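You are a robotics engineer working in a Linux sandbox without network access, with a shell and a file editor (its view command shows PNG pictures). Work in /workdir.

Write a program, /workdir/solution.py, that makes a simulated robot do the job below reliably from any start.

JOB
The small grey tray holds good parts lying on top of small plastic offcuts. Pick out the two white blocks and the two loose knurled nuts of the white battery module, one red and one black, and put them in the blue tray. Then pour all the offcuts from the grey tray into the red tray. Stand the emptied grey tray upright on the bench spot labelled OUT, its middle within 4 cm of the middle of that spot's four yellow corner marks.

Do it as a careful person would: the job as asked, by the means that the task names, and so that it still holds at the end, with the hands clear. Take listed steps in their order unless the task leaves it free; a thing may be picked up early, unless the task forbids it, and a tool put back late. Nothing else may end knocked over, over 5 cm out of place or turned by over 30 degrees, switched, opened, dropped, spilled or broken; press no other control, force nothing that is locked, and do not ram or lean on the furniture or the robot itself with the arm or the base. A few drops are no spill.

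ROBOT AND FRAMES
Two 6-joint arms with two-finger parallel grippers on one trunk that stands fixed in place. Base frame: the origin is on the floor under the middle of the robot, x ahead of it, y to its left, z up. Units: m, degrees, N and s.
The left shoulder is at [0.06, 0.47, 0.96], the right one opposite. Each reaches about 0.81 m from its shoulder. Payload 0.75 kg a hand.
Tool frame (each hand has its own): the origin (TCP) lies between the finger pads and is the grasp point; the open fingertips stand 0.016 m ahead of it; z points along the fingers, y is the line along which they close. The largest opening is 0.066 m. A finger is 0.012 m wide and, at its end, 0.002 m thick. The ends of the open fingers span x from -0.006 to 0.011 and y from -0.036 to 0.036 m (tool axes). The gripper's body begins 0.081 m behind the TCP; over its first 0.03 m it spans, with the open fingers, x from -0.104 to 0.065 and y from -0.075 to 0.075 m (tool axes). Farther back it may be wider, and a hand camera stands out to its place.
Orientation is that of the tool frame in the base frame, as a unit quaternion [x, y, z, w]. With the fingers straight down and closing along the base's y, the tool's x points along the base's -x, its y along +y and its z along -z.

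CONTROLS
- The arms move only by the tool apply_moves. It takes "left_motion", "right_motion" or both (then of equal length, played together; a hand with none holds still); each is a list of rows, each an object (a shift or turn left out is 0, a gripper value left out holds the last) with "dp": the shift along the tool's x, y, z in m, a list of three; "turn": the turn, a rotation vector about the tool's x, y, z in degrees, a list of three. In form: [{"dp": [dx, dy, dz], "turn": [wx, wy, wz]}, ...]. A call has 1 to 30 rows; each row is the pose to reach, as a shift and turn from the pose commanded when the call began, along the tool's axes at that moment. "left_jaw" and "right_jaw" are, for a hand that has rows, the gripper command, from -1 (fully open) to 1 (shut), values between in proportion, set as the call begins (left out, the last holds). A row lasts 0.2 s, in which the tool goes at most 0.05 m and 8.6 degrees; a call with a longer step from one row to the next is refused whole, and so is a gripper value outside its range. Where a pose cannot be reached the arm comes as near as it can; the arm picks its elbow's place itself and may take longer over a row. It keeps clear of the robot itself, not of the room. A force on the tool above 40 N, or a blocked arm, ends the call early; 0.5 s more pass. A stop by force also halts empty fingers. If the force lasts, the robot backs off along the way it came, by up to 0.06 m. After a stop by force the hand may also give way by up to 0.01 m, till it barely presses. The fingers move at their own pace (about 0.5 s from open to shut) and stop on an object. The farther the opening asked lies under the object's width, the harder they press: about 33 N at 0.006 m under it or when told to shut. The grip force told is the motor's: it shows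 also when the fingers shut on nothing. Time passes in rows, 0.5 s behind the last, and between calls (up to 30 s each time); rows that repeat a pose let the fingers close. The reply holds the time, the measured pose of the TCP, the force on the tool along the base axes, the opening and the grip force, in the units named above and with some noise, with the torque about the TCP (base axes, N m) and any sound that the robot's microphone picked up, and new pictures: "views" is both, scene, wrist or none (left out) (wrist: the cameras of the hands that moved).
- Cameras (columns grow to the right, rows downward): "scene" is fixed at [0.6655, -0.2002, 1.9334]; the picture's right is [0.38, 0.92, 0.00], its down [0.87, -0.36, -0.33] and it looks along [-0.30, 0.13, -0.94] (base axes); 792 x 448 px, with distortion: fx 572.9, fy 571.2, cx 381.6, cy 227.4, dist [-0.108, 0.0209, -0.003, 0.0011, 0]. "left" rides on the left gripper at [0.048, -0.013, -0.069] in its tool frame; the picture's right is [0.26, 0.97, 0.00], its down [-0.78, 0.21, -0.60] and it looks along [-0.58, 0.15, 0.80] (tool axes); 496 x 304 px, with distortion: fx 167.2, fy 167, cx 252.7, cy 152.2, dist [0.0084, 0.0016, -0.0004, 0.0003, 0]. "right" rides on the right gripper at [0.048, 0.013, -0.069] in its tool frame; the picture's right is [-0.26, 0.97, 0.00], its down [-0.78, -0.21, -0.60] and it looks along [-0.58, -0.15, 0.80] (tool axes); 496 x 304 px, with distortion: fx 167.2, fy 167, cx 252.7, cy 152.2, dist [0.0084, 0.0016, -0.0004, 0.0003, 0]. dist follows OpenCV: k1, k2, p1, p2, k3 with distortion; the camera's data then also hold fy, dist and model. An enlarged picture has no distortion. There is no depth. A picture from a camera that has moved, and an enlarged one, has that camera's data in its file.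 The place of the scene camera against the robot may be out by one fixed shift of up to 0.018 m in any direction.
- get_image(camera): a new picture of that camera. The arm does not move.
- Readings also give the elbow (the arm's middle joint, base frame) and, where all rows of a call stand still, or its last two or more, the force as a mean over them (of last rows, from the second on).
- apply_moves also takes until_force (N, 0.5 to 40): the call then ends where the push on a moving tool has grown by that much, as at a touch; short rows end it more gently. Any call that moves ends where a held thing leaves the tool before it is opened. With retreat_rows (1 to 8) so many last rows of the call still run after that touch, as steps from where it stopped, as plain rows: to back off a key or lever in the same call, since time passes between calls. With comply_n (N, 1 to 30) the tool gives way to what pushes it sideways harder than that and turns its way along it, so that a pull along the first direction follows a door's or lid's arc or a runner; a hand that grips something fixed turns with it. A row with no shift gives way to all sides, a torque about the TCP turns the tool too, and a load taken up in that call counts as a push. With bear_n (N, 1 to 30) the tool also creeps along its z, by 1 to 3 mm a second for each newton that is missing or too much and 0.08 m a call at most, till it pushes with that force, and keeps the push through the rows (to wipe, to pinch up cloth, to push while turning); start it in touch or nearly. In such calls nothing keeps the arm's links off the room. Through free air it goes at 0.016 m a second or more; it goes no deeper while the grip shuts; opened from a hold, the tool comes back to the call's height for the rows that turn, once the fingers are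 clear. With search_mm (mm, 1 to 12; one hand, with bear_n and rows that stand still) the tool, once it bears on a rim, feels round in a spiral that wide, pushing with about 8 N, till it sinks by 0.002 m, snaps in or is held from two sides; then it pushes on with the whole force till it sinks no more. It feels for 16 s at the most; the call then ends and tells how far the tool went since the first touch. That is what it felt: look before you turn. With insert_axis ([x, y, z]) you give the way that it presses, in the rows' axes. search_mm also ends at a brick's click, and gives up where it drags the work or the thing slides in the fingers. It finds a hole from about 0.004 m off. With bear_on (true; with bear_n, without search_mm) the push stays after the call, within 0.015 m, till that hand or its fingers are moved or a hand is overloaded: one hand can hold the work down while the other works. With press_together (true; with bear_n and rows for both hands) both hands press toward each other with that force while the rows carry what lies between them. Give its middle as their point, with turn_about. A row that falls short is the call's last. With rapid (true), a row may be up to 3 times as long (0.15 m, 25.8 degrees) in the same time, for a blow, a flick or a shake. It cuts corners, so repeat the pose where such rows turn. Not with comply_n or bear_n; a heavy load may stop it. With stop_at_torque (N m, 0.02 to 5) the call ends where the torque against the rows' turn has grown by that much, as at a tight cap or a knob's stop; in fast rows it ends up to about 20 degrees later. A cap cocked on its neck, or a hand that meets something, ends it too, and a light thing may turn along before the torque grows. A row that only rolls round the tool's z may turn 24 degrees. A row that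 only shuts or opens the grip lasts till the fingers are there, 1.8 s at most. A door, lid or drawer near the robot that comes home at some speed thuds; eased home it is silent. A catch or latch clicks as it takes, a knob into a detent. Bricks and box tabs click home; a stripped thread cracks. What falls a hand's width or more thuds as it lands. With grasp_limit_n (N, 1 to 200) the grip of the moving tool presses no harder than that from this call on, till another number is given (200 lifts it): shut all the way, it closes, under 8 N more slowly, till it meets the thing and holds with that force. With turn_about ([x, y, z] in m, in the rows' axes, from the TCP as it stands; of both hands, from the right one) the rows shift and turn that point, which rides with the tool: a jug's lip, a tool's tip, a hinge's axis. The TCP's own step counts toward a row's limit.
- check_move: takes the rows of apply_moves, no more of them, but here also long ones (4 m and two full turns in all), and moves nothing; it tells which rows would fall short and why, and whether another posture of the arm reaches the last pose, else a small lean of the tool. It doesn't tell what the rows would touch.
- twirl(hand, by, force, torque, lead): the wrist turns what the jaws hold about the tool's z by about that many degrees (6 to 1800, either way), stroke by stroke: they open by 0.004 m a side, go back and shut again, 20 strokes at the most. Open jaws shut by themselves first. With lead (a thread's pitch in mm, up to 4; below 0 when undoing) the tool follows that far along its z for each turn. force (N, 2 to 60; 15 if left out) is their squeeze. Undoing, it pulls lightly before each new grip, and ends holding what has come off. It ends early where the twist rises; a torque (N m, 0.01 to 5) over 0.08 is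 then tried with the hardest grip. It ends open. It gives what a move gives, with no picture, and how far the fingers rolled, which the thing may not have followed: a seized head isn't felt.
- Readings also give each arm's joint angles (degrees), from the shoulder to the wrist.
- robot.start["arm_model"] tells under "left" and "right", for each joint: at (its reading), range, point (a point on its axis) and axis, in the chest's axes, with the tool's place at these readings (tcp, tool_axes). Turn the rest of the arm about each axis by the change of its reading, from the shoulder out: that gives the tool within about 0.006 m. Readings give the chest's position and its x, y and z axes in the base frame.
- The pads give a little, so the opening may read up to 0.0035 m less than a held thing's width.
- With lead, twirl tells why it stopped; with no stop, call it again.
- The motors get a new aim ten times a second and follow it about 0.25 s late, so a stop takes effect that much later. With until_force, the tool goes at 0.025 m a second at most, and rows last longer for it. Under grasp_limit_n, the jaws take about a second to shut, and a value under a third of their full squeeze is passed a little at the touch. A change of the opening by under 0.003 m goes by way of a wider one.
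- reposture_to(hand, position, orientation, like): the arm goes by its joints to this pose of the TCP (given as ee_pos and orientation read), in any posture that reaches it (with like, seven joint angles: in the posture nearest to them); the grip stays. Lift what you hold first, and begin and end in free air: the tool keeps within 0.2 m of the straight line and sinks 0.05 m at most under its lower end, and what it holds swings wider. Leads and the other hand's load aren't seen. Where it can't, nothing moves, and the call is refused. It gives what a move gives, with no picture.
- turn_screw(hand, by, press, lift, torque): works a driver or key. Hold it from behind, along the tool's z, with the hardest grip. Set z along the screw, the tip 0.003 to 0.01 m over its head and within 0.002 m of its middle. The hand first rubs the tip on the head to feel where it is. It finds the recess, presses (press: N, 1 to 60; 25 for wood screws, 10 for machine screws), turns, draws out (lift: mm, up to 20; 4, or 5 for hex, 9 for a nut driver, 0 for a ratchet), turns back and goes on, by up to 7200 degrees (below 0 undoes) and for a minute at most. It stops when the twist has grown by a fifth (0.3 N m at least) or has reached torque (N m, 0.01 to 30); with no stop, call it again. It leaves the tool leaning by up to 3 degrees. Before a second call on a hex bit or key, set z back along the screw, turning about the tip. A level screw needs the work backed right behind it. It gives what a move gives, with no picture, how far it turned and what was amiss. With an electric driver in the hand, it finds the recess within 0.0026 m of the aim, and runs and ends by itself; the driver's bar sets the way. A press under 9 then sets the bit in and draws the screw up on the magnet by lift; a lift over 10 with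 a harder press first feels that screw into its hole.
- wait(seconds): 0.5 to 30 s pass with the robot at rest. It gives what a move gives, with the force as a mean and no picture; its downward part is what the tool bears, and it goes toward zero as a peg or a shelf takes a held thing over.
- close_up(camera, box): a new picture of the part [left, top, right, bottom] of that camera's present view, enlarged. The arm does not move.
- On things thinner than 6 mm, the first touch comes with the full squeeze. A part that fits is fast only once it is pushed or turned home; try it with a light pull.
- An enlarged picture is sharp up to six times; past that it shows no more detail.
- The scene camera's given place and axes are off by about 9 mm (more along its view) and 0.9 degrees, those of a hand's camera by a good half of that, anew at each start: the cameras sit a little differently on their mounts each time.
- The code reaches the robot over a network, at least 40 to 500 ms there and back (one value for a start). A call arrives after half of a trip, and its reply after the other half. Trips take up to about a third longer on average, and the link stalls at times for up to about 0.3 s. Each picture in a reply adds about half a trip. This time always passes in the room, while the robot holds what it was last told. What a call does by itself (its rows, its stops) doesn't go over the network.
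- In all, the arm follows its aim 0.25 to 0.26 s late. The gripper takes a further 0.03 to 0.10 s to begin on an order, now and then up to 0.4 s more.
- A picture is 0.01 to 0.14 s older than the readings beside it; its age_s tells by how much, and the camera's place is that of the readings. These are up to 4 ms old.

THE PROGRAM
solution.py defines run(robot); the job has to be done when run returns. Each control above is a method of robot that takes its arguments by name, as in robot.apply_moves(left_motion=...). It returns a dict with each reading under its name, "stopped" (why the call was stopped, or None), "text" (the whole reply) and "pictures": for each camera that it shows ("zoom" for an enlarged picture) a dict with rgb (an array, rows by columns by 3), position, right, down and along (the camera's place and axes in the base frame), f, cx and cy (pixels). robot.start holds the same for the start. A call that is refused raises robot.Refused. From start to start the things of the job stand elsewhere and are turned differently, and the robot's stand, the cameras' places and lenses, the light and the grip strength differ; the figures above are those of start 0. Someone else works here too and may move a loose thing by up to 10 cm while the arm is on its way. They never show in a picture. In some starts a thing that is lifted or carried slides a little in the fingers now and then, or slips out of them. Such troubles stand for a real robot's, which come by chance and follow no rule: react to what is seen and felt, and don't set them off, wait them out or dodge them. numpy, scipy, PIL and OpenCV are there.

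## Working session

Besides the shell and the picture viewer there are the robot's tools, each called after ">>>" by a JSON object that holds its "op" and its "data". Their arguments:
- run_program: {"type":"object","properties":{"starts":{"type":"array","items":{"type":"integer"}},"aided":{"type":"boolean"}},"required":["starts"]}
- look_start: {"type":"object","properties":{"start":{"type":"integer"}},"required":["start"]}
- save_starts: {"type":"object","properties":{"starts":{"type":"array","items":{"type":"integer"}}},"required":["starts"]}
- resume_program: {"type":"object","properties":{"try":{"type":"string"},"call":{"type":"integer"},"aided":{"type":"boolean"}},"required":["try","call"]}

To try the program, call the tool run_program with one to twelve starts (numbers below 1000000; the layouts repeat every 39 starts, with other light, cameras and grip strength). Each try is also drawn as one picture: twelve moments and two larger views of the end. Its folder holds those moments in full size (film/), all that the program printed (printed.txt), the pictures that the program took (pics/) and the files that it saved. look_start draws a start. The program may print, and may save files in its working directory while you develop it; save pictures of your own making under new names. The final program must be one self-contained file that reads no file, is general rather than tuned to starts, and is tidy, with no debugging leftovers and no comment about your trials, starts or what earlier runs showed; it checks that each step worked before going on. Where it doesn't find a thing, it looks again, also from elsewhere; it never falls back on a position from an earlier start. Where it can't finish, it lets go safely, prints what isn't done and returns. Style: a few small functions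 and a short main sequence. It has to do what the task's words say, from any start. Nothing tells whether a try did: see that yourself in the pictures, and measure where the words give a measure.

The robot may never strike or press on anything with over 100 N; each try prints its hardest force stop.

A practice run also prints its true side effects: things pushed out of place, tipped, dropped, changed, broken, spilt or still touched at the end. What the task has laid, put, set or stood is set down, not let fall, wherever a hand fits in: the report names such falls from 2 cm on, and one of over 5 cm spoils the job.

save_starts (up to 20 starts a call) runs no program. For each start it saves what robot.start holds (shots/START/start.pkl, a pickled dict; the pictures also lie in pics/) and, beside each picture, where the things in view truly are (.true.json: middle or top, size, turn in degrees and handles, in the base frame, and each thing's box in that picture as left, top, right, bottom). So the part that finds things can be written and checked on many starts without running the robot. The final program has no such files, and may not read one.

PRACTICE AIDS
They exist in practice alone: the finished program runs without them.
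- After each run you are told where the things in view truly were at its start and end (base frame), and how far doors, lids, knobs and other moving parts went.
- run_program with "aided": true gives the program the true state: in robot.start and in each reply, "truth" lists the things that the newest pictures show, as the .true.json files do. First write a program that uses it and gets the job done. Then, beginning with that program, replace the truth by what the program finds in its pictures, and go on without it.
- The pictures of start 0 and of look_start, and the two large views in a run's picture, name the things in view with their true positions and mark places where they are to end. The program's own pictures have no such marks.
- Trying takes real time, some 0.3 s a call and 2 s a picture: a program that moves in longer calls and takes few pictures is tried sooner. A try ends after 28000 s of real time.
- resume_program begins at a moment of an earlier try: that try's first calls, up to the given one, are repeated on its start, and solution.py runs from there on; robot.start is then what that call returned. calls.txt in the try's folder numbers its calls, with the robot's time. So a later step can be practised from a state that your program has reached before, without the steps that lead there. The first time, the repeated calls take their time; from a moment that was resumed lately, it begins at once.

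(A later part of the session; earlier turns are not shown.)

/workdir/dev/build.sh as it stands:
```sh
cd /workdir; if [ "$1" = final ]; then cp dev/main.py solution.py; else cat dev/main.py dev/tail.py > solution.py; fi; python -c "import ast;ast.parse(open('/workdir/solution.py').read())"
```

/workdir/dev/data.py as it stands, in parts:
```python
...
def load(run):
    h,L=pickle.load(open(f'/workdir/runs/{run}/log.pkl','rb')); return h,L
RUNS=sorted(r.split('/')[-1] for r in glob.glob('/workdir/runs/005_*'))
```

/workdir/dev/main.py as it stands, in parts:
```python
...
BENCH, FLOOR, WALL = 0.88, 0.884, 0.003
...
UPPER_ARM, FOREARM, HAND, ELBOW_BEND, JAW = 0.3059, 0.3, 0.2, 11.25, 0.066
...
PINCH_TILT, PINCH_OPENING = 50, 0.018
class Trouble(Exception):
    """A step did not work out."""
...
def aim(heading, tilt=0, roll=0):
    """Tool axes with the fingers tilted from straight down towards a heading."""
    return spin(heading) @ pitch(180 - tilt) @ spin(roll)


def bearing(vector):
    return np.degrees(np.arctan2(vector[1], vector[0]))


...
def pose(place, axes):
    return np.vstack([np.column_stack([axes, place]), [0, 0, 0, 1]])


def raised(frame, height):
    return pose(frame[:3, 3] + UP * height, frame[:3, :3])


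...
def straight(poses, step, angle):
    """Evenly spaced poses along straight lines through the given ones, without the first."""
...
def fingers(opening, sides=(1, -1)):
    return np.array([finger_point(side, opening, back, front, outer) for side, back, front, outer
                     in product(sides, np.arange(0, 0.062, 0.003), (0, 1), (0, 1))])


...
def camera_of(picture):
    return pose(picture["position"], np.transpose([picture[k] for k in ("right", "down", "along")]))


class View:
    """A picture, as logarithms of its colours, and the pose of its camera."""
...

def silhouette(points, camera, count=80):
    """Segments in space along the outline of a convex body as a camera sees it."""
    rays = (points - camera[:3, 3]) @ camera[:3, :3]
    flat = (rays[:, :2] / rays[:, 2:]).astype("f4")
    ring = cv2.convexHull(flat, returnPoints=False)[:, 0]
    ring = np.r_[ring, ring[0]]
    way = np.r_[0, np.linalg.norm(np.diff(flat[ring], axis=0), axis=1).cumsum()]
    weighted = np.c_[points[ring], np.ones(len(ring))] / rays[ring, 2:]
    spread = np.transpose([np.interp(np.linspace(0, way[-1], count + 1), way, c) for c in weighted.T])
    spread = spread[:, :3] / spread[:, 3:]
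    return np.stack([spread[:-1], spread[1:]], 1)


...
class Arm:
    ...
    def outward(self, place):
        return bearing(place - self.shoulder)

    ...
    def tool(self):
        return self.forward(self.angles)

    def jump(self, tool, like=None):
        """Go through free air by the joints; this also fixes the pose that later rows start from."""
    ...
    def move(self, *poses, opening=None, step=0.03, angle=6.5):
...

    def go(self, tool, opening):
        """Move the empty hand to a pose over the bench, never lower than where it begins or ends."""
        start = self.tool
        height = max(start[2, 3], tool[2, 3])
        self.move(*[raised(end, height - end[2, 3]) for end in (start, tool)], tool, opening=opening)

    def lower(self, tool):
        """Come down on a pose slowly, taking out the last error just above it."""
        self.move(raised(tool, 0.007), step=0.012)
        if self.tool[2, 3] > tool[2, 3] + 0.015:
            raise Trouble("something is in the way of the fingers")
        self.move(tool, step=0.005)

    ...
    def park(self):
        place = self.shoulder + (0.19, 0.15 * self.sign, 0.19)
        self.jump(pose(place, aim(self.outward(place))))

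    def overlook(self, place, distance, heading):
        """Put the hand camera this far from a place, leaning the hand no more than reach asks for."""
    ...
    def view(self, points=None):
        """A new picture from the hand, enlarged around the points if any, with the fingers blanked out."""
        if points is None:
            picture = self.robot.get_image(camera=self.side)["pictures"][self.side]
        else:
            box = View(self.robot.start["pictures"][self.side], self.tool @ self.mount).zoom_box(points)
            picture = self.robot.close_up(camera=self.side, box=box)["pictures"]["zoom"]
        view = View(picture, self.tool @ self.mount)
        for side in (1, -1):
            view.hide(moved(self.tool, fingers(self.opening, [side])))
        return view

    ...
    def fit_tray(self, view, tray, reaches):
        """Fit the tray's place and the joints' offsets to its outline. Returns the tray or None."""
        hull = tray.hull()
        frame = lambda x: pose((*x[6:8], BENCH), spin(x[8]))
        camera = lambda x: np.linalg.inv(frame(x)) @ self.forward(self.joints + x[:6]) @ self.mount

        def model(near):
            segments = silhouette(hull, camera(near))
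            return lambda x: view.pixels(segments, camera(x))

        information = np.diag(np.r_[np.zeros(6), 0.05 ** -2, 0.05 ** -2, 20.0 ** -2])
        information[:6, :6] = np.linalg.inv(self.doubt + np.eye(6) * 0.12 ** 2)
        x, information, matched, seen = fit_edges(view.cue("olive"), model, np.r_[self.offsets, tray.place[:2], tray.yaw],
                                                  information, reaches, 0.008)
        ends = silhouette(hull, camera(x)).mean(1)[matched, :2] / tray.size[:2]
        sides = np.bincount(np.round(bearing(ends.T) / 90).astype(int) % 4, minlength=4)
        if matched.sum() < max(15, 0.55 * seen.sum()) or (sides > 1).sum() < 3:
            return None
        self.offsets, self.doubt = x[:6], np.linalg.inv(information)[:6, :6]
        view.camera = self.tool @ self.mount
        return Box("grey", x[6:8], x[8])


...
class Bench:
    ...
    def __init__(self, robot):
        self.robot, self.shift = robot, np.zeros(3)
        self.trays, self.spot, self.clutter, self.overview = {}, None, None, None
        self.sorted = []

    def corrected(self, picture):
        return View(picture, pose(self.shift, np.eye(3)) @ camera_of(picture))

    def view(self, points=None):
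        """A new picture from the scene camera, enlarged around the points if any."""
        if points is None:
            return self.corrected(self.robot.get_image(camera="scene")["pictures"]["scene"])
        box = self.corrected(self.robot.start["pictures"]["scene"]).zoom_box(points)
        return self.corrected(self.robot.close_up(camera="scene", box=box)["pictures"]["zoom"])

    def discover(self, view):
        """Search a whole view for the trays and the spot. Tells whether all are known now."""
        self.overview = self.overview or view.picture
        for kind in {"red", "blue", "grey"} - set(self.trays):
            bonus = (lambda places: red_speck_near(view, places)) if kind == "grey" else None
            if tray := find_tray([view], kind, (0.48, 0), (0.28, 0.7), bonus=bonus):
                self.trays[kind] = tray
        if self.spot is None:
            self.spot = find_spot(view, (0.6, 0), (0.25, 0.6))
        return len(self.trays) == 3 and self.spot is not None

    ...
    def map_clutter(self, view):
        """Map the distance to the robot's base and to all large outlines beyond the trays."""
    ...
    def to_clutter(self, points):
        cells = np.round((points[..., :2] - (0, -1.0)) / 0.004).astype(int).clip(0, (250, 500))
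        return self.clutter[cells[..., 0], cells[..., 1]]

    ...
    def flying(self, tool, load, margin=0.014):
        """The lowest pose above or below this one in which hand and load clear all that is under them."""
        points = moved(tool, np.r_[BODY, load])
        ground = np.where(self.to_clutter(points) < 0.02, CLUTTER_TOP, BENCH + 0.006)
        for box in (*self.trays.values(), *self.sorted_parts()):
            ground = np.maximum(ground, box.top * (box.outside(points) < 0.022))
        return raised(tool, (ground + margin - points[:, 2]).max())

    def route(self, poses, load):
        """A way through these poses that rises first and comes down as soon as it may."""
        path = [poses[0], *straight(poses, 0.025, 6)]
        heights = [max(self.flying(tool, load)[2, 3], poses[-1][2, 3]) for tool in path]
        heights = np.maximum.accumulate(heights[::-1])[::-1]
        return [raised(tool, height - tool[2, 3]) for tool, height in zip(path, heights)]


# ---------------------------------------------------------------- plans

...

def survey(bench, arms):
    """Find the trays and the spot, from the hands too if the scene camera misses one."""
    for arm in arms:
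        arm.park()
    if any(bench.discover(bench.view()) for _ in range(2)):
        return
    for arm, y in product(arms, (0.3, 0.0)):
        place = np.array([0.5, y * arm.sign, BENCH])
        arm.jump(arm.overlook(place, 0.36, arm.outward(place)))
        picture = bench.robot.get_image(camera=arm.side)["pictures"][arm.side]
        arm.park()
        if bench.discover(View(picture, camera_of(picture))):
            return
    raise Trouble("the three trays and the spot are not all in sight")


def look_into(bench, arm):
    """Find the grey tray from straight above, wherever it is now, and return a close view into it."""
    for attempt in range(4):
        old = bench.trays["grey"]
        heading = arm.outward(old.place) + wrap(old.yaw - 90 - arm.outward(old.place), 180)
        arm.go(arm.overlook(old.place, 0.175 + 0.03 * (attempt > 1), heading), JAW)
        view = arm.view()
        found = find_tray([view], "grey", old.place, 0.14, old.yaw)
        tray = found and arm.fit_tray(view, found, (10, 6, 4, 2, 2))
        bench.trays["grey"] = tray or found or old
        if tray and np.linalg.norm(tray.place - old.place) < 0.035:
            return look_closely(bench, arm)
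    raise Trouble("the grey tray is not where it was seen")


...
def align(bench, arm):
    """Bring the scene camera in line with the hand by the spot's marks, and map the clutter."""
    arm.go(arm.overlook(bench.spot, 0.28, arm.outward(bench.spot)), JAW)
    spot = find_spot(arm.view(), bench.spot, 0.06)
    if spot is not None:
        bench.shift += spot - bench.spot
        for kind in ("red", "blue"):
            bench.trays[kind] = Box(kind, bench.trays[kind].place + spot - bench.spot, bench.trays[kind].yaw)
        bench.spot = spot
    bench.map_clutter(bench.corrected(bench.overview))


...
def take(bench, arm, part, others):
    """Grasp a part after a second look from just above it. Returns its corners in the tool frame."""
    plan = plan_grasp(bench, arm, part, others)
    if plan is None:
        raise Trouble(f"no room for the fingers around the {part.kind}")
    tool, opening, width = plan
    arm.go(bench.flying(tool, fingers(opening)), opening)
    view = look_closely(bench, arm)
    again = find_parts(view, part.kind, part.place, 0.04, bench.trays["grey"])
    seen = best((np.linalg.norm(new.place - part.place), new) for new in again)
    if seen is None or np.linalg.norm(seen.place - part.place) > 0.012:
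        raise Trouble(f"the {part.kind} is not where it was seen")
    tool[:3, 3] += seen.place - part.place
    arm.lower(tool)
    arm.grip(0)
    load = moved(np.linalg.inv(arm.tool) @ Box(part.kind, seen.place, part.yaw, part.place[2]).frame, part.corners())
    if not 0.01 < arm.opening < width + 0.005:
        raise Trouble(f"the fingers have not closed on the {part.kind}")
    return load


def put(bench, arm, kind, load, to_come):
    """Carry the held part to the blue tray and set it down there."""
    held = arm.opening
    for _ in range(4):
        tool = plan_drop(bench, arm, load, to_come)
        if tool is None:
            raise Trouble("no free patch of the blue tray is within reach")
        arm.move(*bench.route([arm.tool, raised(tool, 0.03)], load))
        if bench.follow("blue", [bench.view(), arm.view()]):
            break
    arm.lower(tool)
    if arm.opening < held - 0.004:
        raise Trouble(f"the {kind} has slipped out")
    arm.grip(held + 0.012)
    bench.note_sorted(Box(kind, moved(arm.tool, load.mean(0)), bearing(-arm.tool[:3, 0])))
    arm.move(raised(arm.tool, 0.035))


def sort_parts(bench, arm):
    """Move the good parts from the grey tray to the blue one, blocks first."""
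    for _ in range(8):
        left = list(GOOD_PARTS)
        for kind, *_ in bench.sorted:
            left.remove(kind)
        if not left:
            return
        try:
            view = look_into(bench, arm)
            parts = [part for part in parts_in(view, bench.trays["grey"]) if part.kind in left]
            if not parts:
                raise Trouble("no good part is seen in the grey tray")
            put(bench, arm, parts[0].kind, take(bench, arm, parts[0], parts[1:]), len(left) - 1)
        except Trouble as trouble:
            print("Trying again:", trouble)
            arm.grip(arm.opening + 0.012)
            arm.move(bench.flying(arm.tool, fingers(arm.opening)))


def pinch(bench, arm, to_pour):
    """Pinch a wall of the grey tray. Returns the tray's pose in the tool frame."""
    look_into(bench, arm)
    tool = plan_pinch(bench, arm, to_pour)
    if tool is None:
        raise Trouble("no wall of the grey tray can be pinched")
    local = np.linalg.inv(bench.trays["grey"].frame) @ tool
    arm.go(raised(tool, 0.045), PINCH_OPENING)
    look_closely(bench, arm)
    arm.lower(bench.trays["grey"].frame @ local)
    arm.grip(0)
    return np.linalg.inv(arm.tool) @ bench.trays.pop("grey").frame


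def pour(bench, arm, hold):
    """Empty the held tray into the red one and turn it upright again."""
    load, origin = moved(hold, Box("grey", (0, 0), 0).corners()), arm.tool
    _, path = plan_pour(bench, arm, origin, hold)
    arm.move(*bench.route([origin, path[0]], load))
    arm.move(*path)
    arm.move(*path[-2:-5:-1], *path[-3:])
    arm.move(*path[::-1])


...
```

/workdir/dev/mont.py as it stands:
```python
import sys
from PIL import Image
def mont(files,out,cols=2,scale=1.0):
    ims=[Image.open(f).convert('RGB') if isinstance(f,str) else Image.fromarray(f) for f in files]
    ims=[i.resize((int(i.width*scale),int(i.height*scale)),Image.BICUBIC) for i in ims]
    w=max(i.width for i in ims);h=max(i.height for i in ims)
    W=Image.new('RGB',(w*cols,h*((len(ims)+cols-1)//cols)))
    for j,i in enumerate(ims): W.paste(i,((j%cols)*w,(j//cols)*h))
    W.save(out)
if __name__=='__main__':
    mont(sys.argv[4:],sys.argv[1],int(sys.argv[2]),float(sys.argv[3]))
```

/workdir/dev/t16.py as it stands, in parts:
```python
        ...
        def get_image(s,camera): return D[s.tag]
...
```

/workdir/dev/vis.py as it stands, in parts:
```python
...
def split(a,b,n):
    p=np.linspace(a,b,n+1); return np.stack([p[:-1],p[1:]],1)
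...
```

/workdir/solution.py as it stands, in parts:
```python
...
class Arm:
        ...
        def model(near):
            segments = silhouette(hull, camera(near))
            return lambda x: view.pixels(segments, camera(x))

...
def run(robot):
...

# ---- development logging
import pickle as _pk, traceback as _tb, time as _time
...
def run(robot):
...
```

```bash
cd /workdir; python - <<'E'
s=open('/workdir/dev/main.py').read()
def rep(a,b,n=1):
    global s
    assert s.count(a)>=1,a
    s=s.replace(a,b)
a=s.index('    def go(self'); b=s.index('    def lower(self'); s=s[:a]+s[b:]
rep('''    def corrected(self, picture):
        return View(picture, pose(self.shift, np.eye(3)) @ camera_of(picture))

''','')
rep('''        if points is None:
            return self.corrected(''','''        corrected = lambda picture: View(picture, pose(self.shift, np.eye(3)) @ camera_of(picture))
        if points is None:
            return corrected(''')
rep("self.corrected(","corrected(")
rep("        self.overview = self.overview or view.picture\n","")
rep("self.trays, self.spot, self.clutter, self.overview = {}, None, None, None","self.trays, self.spot, self.clutter = {}, None, None")
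rep("    bench.map_clutter(bench.corrected(bench.overview))\n","")
rep("by the spot's marks, and map the clutter.","by the spot's marks.")
rep("cells = np.round((points[..., :2] - (0, -1.0)) / 0.004)","cells = np.round(((points - self.shift)[..., :2] - (0, -1.0)) / 0.004)")
a=s.index('    def route(self'); b=s.index('# ---------------------------------------------------------------- plans')
s=s[:a]+'''    def route(self, start, end, load):
        """A way between two poses that arches over all that lies between them."""
        path = [start, *straight([start, end], 0.025, 6)]
        heights = np.array([max(tool[2, 3], self.flying(tool, load)[2, 3]) for tool in path])
        for _ in range(300):
            heights[1:-1] = np.maximum(heights[1:-1], (heights[2:] + heights[:-2]) / 2)
        return [raised(tool, height - tool[2, 3]) for tool, height in zip(path, heights)]


'''+s[b:]
a=s.index('def survey('); b=s.index('def look_into(')
s=s[:a]+'''def travel(bench, arm, tool, load=None, opening=None):
    """Take the hand, empty or loaded, to a pose or as little above it as is safe."""
    points = fingers(opening or arm.opening) if load is None else load
    arm.move(*bench.route(arm.tool, tool, points), opening=opening)


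def survey(bench, arms):
    """Find the trays and the spot, from the hands too if the scene camera misses one."""
    for arm in arms:
        arm.park()
    scene = bench.view()
    complete = bench.discover(scene) or bench.discover(bench.view())
    for arm, y in product(arms, (0.3, 0.0)):
        if not complete:
            place = np.array([0.5, y * arm.sign, BENCH])
            arm.jump(arm.overlook(place, 0.36, arm.outward(place)))
            picture = bench.robot.get_image(camera=arm.side)["pictures"][arm.side]
            complete = bench.discover(View(picture, camera_of(picture)))
            arm.park()
    if not complete:
        raise Trouble("the three trays and the spot are not all in sight")
    bench.map_clutter(scene)


'''+s[b:]
rep("arm.go(arm.overlook(old.place, 0.175 + 0.03 * (attempt > 1), heading), JAW)","travel(bench, arm, arm.overlook(old.place, 0.175 + 0.03 * (attempt > 1), heading), opening=JAW)")
rep("arm.go(arm.overlook(bench.spot, 0.28, arm.outward(bench.spot)), JAW)","travel(bench, arm, arm.overlook(bench.spot, 0.28, arm.outward(bench.spot)))")
rep("arm.go(bench.flying(tool, fingers(opening)), opening)","travel(bench, arm, tool, opening=opening)")
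rep("arm.move(*bench.route([arm.tool, raised(tool, 0.03)], load))","travel(bench, arm, raised(tool, 0.03), load)")
rep("arm.move(*bench.route([origin, path[0]], load))","travel(bench, arm, path[0], load)")
rep("arm.go(raised(tool, 0.045), PINCH_OPENING)","travel(bench, arm, tool, opening=PINCH_OPENING)")
rep("    arm.move(raised(arm.tool, 0.035))\n","")
rep("            arm.move(bench.flying(arm.tool, fingers(arm.opening)))\n","")
open('/workdir/dev/main.py','w').write(s)
E
sh dev/build.sh
```

```text
(no output)
```

>>> {"op": "run_program", "data": {"starts": [1]}}

```text
start 1: the program ran to its end; ended at 103 s after 71 calls; force stops 0; side effects: none; picture: runs/010_start1/film.png
truly, at the start (base frame, m): spacer block middle [0.42, 0.066, 0.9], turned 90.0 degrees; busbar tray top [0.439, -0.156, 0.884], turned 168.0 degrees; spacer block middle [0.42, 0.135, 0.898], turned 89.0 degrees; knurled terminal nut middle [0.436, 0.098, 0.894], turned 89.0 degrees; knurled terminal nut middle [0.404, 0.099, 0.894], turned 92.0 degrees; scrap tray middle [0.42, 0.1, 0.9], turned 90.0 degrees; reject tray middle [0.423, 0.409, 0.9], turned 91.0 degrees; plastic offcut middle [0.435, 0.075, 0.887], turned 90.0 degrees; plastic offcut middle [0.435, 0.12, 0.887], turned 110.0 degrees; plastic offcut middle [0.405, 0.075, 0.887], turned 130.0 degrees; plastic offcut middle [0.405, 0.12, 0.887], turned 150.0 degrees; outfeed spot top [0.64, 0.13, 0.88], turned 90.0 degrees; sponge middle [0.6, -0.375, 0.896]; knurled terminal nut middle [0.604, 0.4, 0.946], turned -87.0 degrees; busbar tray middle [0.439, -0.156, 0.89], turned 168.0 degrees
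truly, at the end (base frame, m): spacer block middle [0.453, -0.106, 0.894], turned 110.0 degrees; busbar tray top [0.445, -0.152, 0.884], turned 168.0 degrees; spacer block middle [0.363, -0.145, 0.893], turned 127.0 degrees; knurled terminal nut middle [0.408, -0.106, 0.891], turned 34.0 degrees; knurled terminal nut middle [0.5, -0.129, 0.891], turned 38.0 degrees; scrap tray middle [0.42, 0.101, 0.9], turned 90.0 degrees; reject tray middle [0.423, 0.409, 0.9], turned 91.0 degrees; plastic offcut middle [0.432, 0.073, 0.887], turned 77.0 degrees; plastic offcut middle [0.433, 0.126, 0.887], turned 102.0 degrees; plastic offcut middle [0.405, 0.077, 0.887], turned 137.0 degrees; plastic offcut middle [0.405, 0.121, 0.887], turned 152.0 degrees; outfeed spot top [0.64, 0.13, 0.88], turned 90.0 degrees; knurled terminal nut middle [0.604, 0.4, 0.946], turned -87.0 degrees; busbar tray middle [0.445, -0.152, 0.89], turned 168.0 degrees; battery module middle [0.6, 0.47, 0.913], turned -87.0 degrees; battery module middle [0.658, -0.126, 0.913], turned 83.0 degrees
truly, parts that move: test button slides from 0 (shut) to 3 (open) mm: -0 at the start, -0 to -0 on the way, -0 at the end; probe switch turns from 0 (shut) to 90 (open) degrees: 0 at the start, 0 to 0 on the way, 0 at the end; emergency stop button slides from 0 (shut) to 8 (open) mm: 0 at the start, 0 to 0 on the way, 0 at the end
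solution.py:964: RuntimeWarning: invalid value encountered in arccos
  _tl = lambda t: 'None' if t is None else '%s h%.0f t%.0f' % (t[:3, 3] * 1e3, bearing(t[:3, 2] - t[:3, 0]), np.degrees(np.arccos(-t[2, 2])))
Not done: the grey tray has moved
calls 71 clock 102.7
```

```bash
cd /workdir; sed -n '17,200p' runs/010_start1/log.txt | cut -c1-120; ls runs/010_start1/pics | grep png | tr '\n' ' '
```

```text
#13 15s plan_grasp [413.7  61.4 912.5] h-90 t0 o34 
#14 20s move [413.7  61.4 950. ] h-90 tnan err [ 0.6  0.2 -0.4] [ 0.2  0.3 -0.1] F[-16  19  -4] w33.8 
#15 20s fit_tray grey[414.5  99.8]89 off [ 0.5  0.1 -0.5 -1.4  2.5 -0.2] 
#15 20s find_parts block[413.7  65.2]-90 
#16 22s move [413.7  61.9 919.5] h-90 t0 err [-0.6  0.3 -3.7] [0.1 0.2 0.3] F[ 6 -5  4] w33.8 
#17 22s move [413.7  61.9 912.5] h-90 t0 err [-0.6 -0.4  1.9] [-0.1  0.  -0.3] F[-2  4  2] w33.8 
#18 24s grip 0.0 -> 25.1 [413.4  61.1 913.8] h-90 t0 
#18 24s plan_drop [ 436.  -110.3  917.1] h-57 t35 
#19 26s move [ 436.  -110.3  947.1] h-57 t35 err [-1.3  2.7 -0.1] [0.2 0.6 0.1] F[-15  25  -3] w25.1 
#21 26s follow True blue[ 432. -154.]170 
#22 28s move [ 436.  -110.3  924.1] h-57 t35 err [ 0.8  0.  -2.5] [-0.   0.2 -0.2] F[ 3 -3  6] w25.1 
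#23 29s move [ 436.  -110.3  917.1] h-57 t35 err [ 0.6 -0.3 -1.2] [-0.  -0.1  0.2] F[ 18 -26   2] w24.7 
#24 30s grip 37.1 -> 36.9 [ 435.8 -110.1  912.8] h-57 t35 
#25 34s move [417.   99.8 980. ] h-1 t0 err [ 0.5 -2.  -0.2] [ 0.4 -0.3 -0. ] F[ 17 -18   2] w65.7 
#26 34s fit_tray grey[413.8  98.5]89 off [ 0.5  0.1 -0.4 -1.5  2.3 -0.3] 
#27 34s fit_tray grey[414.2  98.1]90 off [ 0.5  0.1 -0.3 -1.6  2.2 -0.3] 
#27 34s find_parts block[412.9 130.4]-90 
#27 34s find_parts red nut[430.3  95.7]-45 
#27 34s find_parts black nut[399.2  96.4]45 
#27 34s plan_grasp [412.9 127.1 912.5] h-90 t0 o34 
#28 38s move [412.9 127.1 950. ] h-90 tnan err [ 0.5 -0.6  0.9] [-0.2 -0.1 -0.5] F[ 15 -17   1] w33.8 
#29 38s fit_tray grey[414.   98.1]90 off [ 0.5  0.1 -0.5 -1.6  2.3 -0.3] 
#29 38s find_parts block[412.9 130.6]-90 
#30 40s move [412.9 127.3 919.5] h-90 t0 err [0.7 0.3 1.1] [ 0.  -0.   0.1] F[ 1 -1  6] w33.8 
#31 41s move [412.9 127.3 912.5] h-90 t0 err [0.6 0.5 0.4] [ 0.  -0.   0.1] F[ 1 -1  6] w33.8 
#32 42s grip 0.0 -> 25.1 [413.8 128.3 911.3] h-90 t0 
#32 42s plan_drop [ 364.5 -137.3  914. ] h-63 t35 
#33 45s move [ 364.5 -137.3  944. ] h-63 t35 err [-2.   0.7 -0.9] [ 0.2  0.3 -0.1] F[-10  24  -2] w25.1 
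#35 45s follow True blue[ 432. -154.]170 
#36 47s move [ 364.5 -137.3  921. ] h-63 t35 err [-0.9 -0.7 -1.6] [ 0.2  0.3 -0.1] F[ 2 -2  7] w25.1 
#37 48s move [ 364.5 -137.3  914. ] h-63 t35 err [-0.1 -2.2  5. ] [-0.2 -0.7 -0.1] F[  7 -14   1] w25.1 
#38 49s grip 37.1 -> 36.9 [ 363.5 -137.8  914.7] h-63 t35 
#39 52s move [416.5  98.1 980. ] h-0 t0 err [ 0.6 -1.5  1.9] [ 0.4 -0.1  0.3] F[ 1 -2 -7] w65.7 
#40 52s fit_tray grey[414.  98.]90 off [ 0.5  0.1 -0.5 -1.7  2.2 -0.4] 
#41 52s fit_tray grey[414.4  98.2]90 off [ 0.5  0.1 -0.5 -1.6  2.2 -0.4] 
#41 52s find_parts red nut[430.7  95.5]-45 
#41 52s find_parts black nut[398.9  96.3]45 
#41 52s plan_grasp [431.8  95.5 907.9] h-0 t10 o37 
#42 55s move [431.8  95.5 951.2] h-0 t10 err [-0.8  0.1 -2.4] [-0.2  0.6 -0.3] F[ 16 -18   2] w36.9 
#43 55s fit_tray grey[414.6  98.6]90 off [ 0.5  0.1 -0.5 -1.6  2.1 -0.8] 
#43 55s find_parts red nut[430.9  95.9]-20 
#44 56s move [432.1  95.8 914.9] h-0 t10 err [0.2 0.6 1.4] [ 0.1 -0.4 -0.1] F[ 2 -1  5] w36.9 
#45 58s move [432.1  95.8 907.9] h-0 t10 err [-0.3  0.7  0.1] [-0.2 -0.1 -0.1] F[-3  4  4] w36.9 
#46 59s grip 0.0 -> 22.0 [431.6  95.5 908.1] h-1 t10 
#46 59s plan_drop [ 397.  -104.   909.6] h-60 t30 
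#47 62s move [ 397.  -104.   943.6] h-60 t30 err [ 1.5 -0.7 -0.1] [ 0.  -0.4 -0.3] F[-14  25  -4] w22.0 
#49 62s follow True blue[ 432. -154.]170 
#50 64s move [ 397.  -104.   916.6] h-60 t30 err [-1.2  0.7 -3.2] [0.1 0.3 0.3] F[ 3 -2  5] w22.0 
#51 65s move [ 397.  -104.   909.6] h-60 t30 err [0.1 0.  0.4] [-0.1  0.2  0.3] F[ 2 -2  5] w22.0 
#52 66s grip 34.0 -> 33.8 [ 396.5 -103.3  906.1] h-60 t29 
#53 70s move [417.1  98.6 980.1] h0 t0 err [-0.3  1.   0.4] [-0.1 -0.3  0.1] F[ 15 -16   0] w65.7 
#54 70s fit_tray grey[414.4  97.4]90 off [ 0.5  0.  -0.5 -1.6  2.1 -0.9] 
#55 70s fit_tray grey[414.8  96.9]90 off [ 0.5  0.  -0.5 -1.7  2.2 -0.9] 
#55 70s find_parts black nut[399.9  94.9]45 
#55 70s plan_grasp [403.2  94.9 907.5] h0 t0 o37 
#56 72s move [403.2  94.9 950. ] h0 tnan err [ 0.2 -0.7 -0.3] [-0.1  0.  -0.3] F[ 18 -18   2] w36.9 
#57 72s fit_tray grey[414.7  98.3]90 off [ 0.5  0.1 -0.5 -1.6  2.  -0.8] 
#57 72s find_parts black nut[400.3  97.1]-45 
#58 74s move [403.6  97.1 914.5] h0 t0 err [ 0.4 -0.8  1.6] [0.2 0.1 0.3] F[ 0 -2  6] w36.9 
#59 75s move [403.6  97.1 907.5] h0 t0 err [ 0.9  0.8 -0.6] [-0.1 -0.  -0.2] F[ 2 -1  6] w36.9 
#60 76s grip 0.0 -> 22.4 [404.9  97.4 906.5] h0 t0 
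#60 76s plan_drop [ 488.7 -119.1  912.6] h-54 t45 
#61 80s move [ 488.7 -119.1  942.6] h-54 t45 err [-0.2  0.2  0.9] [-0.1 -0.1 -0.2] F[-16  24  -3] w22.4 
#63 80s follow True blue[ 432. -148.]165 
#64 81s move [ 488.7 -119.1  919.6] h-54 t45 err [-0.4 -0.5 -8. ] [0.  0.6 0. ] F[ 12 -17   8] w22.4 
#65 82s move [ 488.7 -119.1  912.6] h-54 t45 err [-1.6  0.1 -0.5] [0.1 0.3 0.3] F[ 12 -17  -3] w22.4 
#66 84s grip 34.4 -> 34.2 [ 486.7 -118.7  912.1] h-54 t45 
#67 87s move [417.2  98.3 980. ] h0 tnan err [ 0.4  0.4 -0.9] [-0.2 -0.1  0.2] F[ 16 -16   1] w66.1 
#68 87s fit_tray grey[415.2  96.9]90 off [ 0.5  0.1 -0.5 -1.6  2.  -0.9] 
#69 87s fit_tray grey[415.3  97. ]90 off [ 0.5  0.1 -0.5 -1.6  2.  -0.9] 
#69 87s plan_pinch [420.1 155.5 916. ] h0 t50 cpu 12.1
#70 103s move [420.1 155.5 950.5] h0 t50 err [ 0.7 -0.3  3.9] [ 0.4  0.2 -0.5] F[  9 -12  -3] w17.9 
#71 103s fit_tray None off [ 0.5  0.1 -0.5 -1.6  2.  -0.9] 
000_left.png 000_right.png 000_scene.png 003_scene.png 005_left.png 008_left.png 009_zoom.png 011_left.png 014_left.png 015_zoom.png 017_zoom.png 023_scene.png 024_left.png 030_left.png 031_zoom.png 033_zoom.png 040_scene.png 041_left.png 047_left.png 048_zoom.png 050_zoom.png 056_scene.png 057_left.png 063_left.png 064_zoom.png 066_zoom.png 072_scene.png 073_left.png 079_left.png 080_zoom.png 083_zoom.png 
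```

View /workdir/runs/010_start1/film.png

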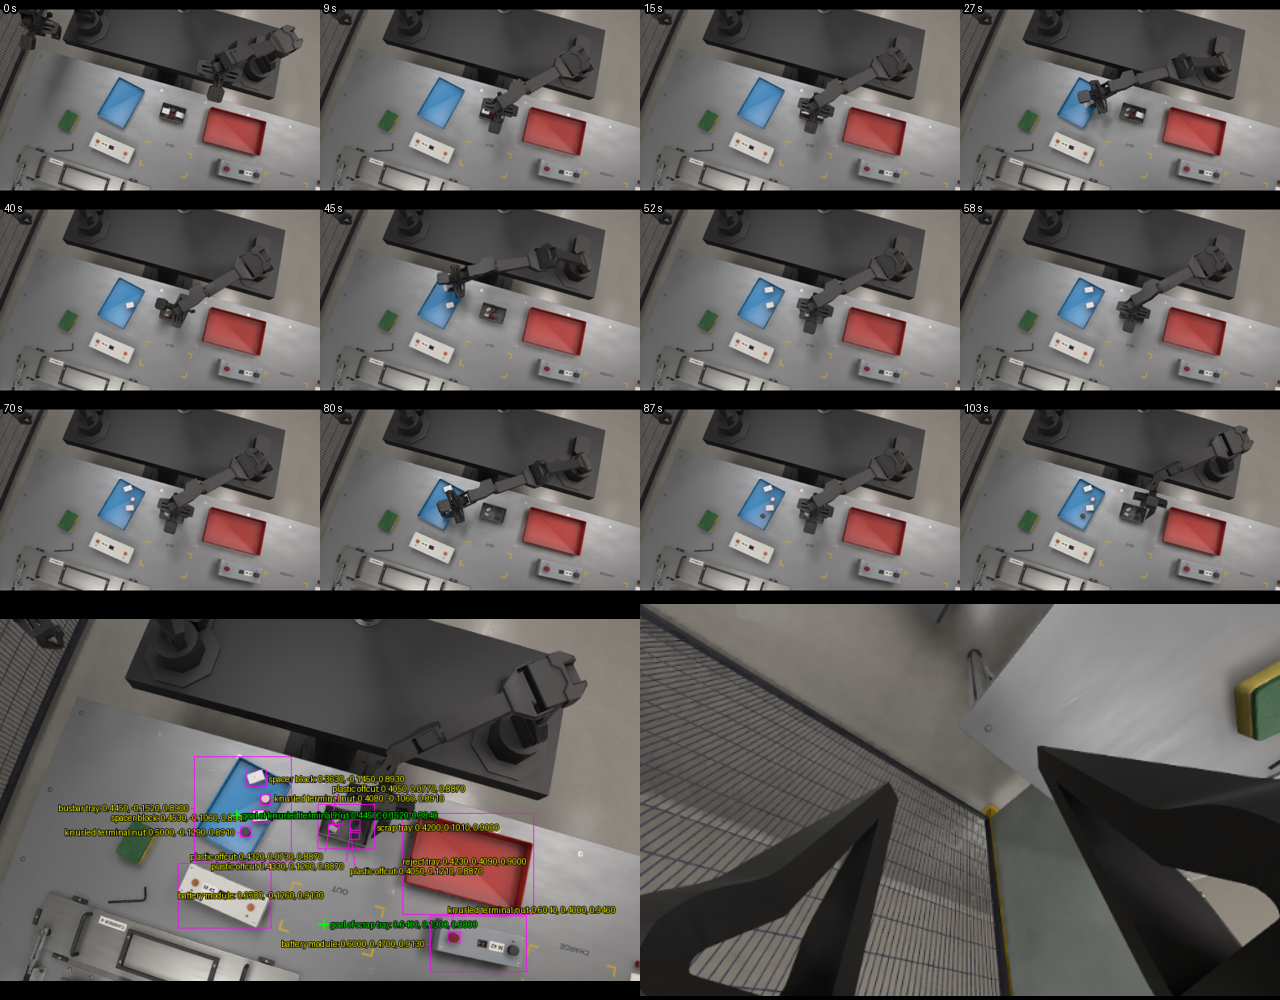

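```bash
cd /workdir; P=runs/010_start1/pics; python dev/mont.py dev/a.png 3 1 $P/017_zoom.png $P/024_left.png $P/066_zoom.png $P/073_left.png $P/080_zoom.png $P/083_zoom.png
```

```text
(no output)
```

View /workdir/dev/a.png

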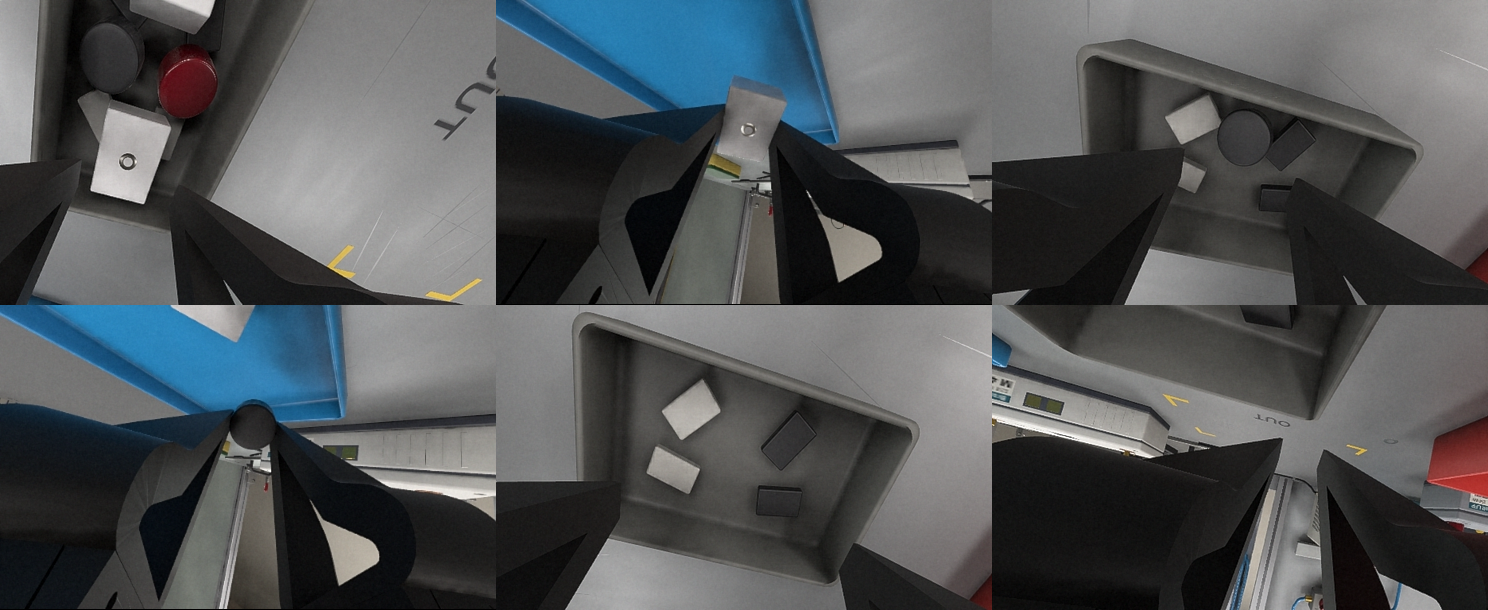

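```bash
cd /workdir; cat > dev/replay.py <<'E'
"""replay(run, upto): rerun a run's own solution.py on its logged replies; returns its globals and the live objects."""
import sys,pickle,types,numpy as np
class End(BaseException): pass
class Fake:
    class Refused(Exception): pass
    def __init__(s,run,upto=None):
        s.start,s.log=pickle.load(open(f'/workdir/runs/{run}/log.pkl','rb')); s.i=0; s.upto=upto or len(s.log)
    def __getattr__(s,n):
        def f(**k):
            if s.i>=s.upto: raise End
            name,_,o=s.log[s.i]; s.i+=1
            if name!=n: print('diverged at',s.i,name,n); raise End
            return o
        return f
def replay(run,upto=None,patch=None,src=None):
    code=open(src or f'/workdir/runs/{run}/solution.py').read().split('# ---- development logging')[0]
    M=types.ModuleType('m'); exec(compile(code,'m','exec'),M.__dict__); live={}
    for c in('Bench','Arm'):
        def hook(cls):
            init=cls.__init__
            def w(self,*a): init(self,*a); live[getattr(self,'side','bench')]=self
            cls.__init__=w
        hook(getattr(M,c))
    r=Fake(run,upto)
    if patch: patch(M,r)
    try: M.run(r)
    except End: pass
    return M,live,r
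E
cat > dev/t18.py <<'E'
import sys; sys.path.insert(0,'/workdir/dev')
from replay import *; from mont import mont; import cv2
np.set_printoptions(precision=1,suppress=True,linewidth=200)
ims=[]; want=set(map(int,sys.argv[2:]))
def patch(M,r):
    fe=M.fit_edges
    def w(image,model,start,info,reaches,least):
        x,t,m,seen=o=fe(image,model,start,info,reaches,least)
        if len(x)==9:
            if not want or r.i in want: print(r.i,m.sum(),seen.sum(),(x-start)[6:8]*1e3)
            if r.i in want:
                im=list(r.log[r.i-1][2]['pictures'].values())[0]['rgb'].copy(); seg=model(x)(x)
                for s,a,b in zip(seg,m,seen):
                    if abs(s).max()<2000: cv2.line(im,*map(tuple,np.round(s).astype(int)),(0,255,0) if a else (255,0,0) if b else (0,0,255),1)
                ims.append(im)
        return o
    M.fit_edges=w
replay(sys.argv[1],max(want) if want else None,patch)
if ims: mont(ims,'dev/a.png',3,1)
E
python dev/t18.py 010_start1 15 43 71
```

```text
15 21 21 [0.3 0.6]
43 32 36 [0.2 0.4]
71 14 14 [0.4 2.7]
Not done: the grey tray has moved
```

View /workdir/dev/a.png

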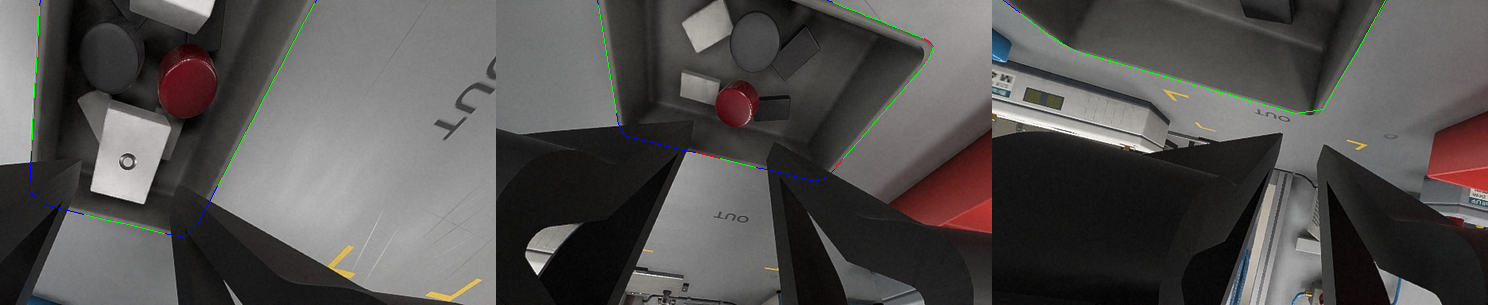

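```bash
cd /workdir; python - <<'E'
s=open('/workdir/dev/main.py').read()
def rep(a,b,n=1):
    global s
    assert s.count(a)>=1,a
    s=s.replace(a,b)
rep('''def silhouette(points, camera, count=80):
    """Segments in space along the outline of a convex body as a camera sees it."""
    rays = (points - camera[:3, 3]) @ camera[:3, :3]
''','''def silhouette(points, eye, count=80):
    """Segments in space along the outline of a convex body as an eye sees it."""
    gaze = points.mean(0) - eye
    rays = (points - eye) @ aim(bearing(gaze), np.degrees(np.arctan2(np.hypot(*gaze[:2]), -gaze[2])))
''')
rep("silhouette(hull, camera(near))","silhouette(hull, camera(near)[:3, 3])")
rep("silhouette(hull, camera(x))","silhouette(hull, camera(x)[:3, 3])")
open('/workdir/dev/main.py','w').write(s)
s=open('/workdir/dev/tail.py').read()
rep("np.arccos(-t[2, 2])","np.arccos(np.clip(-t[2, 2], -1, 1))")
open('/workdir/dev/tail.py','w').write(s)
E
sed -i 's/^replay(sys.argv\[1\],max(want) if want else None,patch)/import os; replay(sys.argv[1],max(want) if want else None,patch,os.environ.get("SRC"))/' dev/t18.py; SRC=dev/main.py python dev/t18.py 010_start1 | tr '\n' ';'; sh dev/build.sh
```

```text
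7 58 68 [-8.7  5.3];8 63 68 [0.4 0.4];12 61 66 [ 1.6 -1.2];13 63 66 [ 0.5 -0.9];15 29 29 [0.3 0.6];26 60 66 [-0.9 -1. ];27 67 67 [ 0.5 -0.8];29 50 54 [-0.1 -0.2];40 65 67 [ 0.3 -0.2];41 67 67 [0.3 0.2];43 33 36 [0.2 0.3];54 58 65 [-0.2 -1.1];55 67 67 [ 0.4 -0.3];57 45 55 [-0.1  1.3];68 59 65 [ 0.3 -1.1];69 65 67 [0.  0.2];71 32 32 [3.6 1.8];
```

>>> {"op": "run_program", "data": {"starts": [1,3]}}

```text
start 1: the program ran to its end; ended at 136 s after 86 calls; force stops 0; side effects: none; picture: runs/011_start1/film.png
truly, at the start (base frame, m): spacer block middle [0.42, 0.066, 0.9], turned 90.0 degrees; busbar tray top [0.439, -0.156, 0.884], turned 168.0 degrees; spacer block middle [0.42, 0.135, 0.898], turned 89.0 degrees; knurled terminal nut middle [0.436, 0.098, 0.894], turned 89.0 degrees; knurled terminal nut middle [0.404, 0.099, 0.894], turned 92.0 degrees; scrap tray middle [0.42, 0.1, 0.9], turned 90.0 degrees; reject tray middle [0.423, 0.409, 0.9], turned 91.0 degrees; plastic offcut middle [0.435, 0.075, 0.887], turned 90.0 degrees; plastic offcut middle [0.435, 0.12, 0.887], turned 110.0 degrees; plastic offcut middle [0.405, 0.075, 0.887], turned 130.0 degrees; plastic offcut middle [0.405, 0.12, 0.887], turned 150.0 degrees; outfeed spot top [0.64, 0.13, 0.88], turned 90.0 degrees; sponge middle [0.6, -0.375, 0.896]; knurled terminal nut middle [0.604, 0.4, 0.946], turned -87.0 degrees; busbar tray middle [0.439, -0.156, 0.89], turned 168.0 degrees
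truly, at the end (base frame, m): spacer block middle [0.45, -0.102, 0.894], turned 107.0 degrees; busbar tray top [0.445, -0.151, 0.884], turned 167.0 degrees; spacer block middle [0.362, -0.159, 0.893], turned 125.0 degrees; knurled terminal nut middle [0.401, -0.123, 0.891], turned 35.0 degrees; knurled terminal nut middle [0.452, -0.162, 0.891], turned 36.0 degrees; scrap tray middle [0.626, 0.132, 0.9], turned 90.0 degrees; reject tray middle [0.423, 0.409, 0.9], turned 91.0 degrees; plastic offcut middle [0.386, 0.287, 0.887], turned -138.0 degrees; plastic offcut middle [0.414, 0.339, 0.887], turned -120.0 degrees; plastic offcut middle [0.38, 0.344, 0.887], turned -77.0 degrees; plastic offcut middle [0.379, 0.309, 0.887], turned 151.0 degrees; outfeed spot top [0.64, 0.13, 0.88], turned 90.0 degrees; knurled terminal nut middle [0.596, 0.54, 0.946], turned -87.0 degrees
truly, parts that move: test button slides from 0 (shut) to 3 (open) mm: -0 at the start, -0 to -0 on the way, -0 at the end; probe switch turns from 0 (shut) to 90 (open) degrees: 0 at the start, 0 to 0 on the way, 0 at the end; emergency stop button slides from 0 (shut) to 8 (open) mm: 0 at the start, 0 to 0 on the way, 0 at the end; tester power switch turns from 0 (shut) to 90 (open) degrees: 90 at the start, 90 to 90 on the way, 90 at the end; right clamp arm turns from 0 (shut) to 85 (open) degrees: 0 at the start, 0 to 0 on the way, 0 at the end
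calls 86 clock 136.1

start 3: the program ran to its end; ended at 124 s after 89 calls; force stops 0; side effects: none; picture: runs/011_start3/film.png
truly, at the start (base frame, m): spacer block middle [0.42, -0.134, 0.9], turned 90.0 degrees; busbar tray top [0.413, -0.44, 0.884], turned 91.0 degrees; spacer block middle [0.42, -0.065, 0.898], turned 89.0 degrees; knurled terminal nut middle [0.436, -0.102, 0.894], turned 89.0 degrees; knurled terminal nut middle [0.404, -0.101, 0.894], turned 92.0 degrees; scrap tray middle [0.42, -0.1, 0.9], turned 90.0 degrees; reject tray middle [0.421, 0.259, 0.9], turned -88.0 degrees; plastic offcut middle [0.435, -0.125, 0.887], turned 90.0 degrees; plastic offcut middle [0.435, -0.08, 0.887], turned 110.0 degrees; plastic offcut middle [0.405, -0.125, 0.887], turned 130.0 degrees; plastic offcut middle [0.405, -0.08, 0.887], turned 150.0 degrees; outfeed spot top [0.64, -0.07, 0.88], turned 90.0 degrees; busbar tray middle [0.413, -0.44, 0.89], turned 91.0 degrees; knurled terminal nut middle [0.596, 0.34, 0.946], turned -87.0 degrees; battery module middle [0.6, 0.27, 0.913], turned -87.0 degrees
truly, at the end (base frame, m): spacer block middle [0.408, -0.385, 0.894], turned 11.0 degrees; busbar tray top [0.408, -0.428, 0.884], turned 90.0 degrees; spacer block middle [0.459, -0.391, 0.893], turned 5.0 degrees; knurled terminal nut middle [0.372, -0.349, 0.891], turned 112.0 degrees; knurled terminal nut middle [0.373, -0.427, 0.891], turned 88.0 degrees; scrap tray middle [0.635, -0.075, 0.9], turned 110.0 degrees; reject tray middle [0.421, 0.259, 0.9], turned -88.0 degrees; plastic offcut middle [0.474, 0.173, 0.887], turned -32.0 degrees; plastic offcut middle [0.459, 0.155, 0.887], turned 3.0 degrees;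 plastic offcut middle [0.402, 0.161, 0.887], turned -117.0 degrees; outfeed spot top [0.64, -0.07, 0.88], turned 90.0 degrees; busbar tray middle [0.408, -0.428, 0.89], turned 90.0 degrees; marker pen middle [0.549, 0.75, 0.889], turned 92.0 degrees; sponge middle [0.6, -0.575, 0.896]
truly, parts that move: test button slides from 0 (shut) to 3 (open) mm: -0 at the start, -0 to -0 on the way, -0 at the end; right clamp arm turns from 0 (shut) to 85 (open) degrees: 0 at the start, 0 to 0 on the way, 0 at the end; probe switch turns from 0 (shut) to 90 (open) degrees: 0 at the start, 0 to 0 on the way, 0 at the end; test range dial turns from 0 (shut) to 90 (open) degrees: 0 at the start, 0 to 0 on the way, 0 at the end; emergency stop button slides from 0 (shut) to 8 (open) mm: 0 at the start, 0 to 0 on the way, 0 at the end
calls 89 clock 123.7
```

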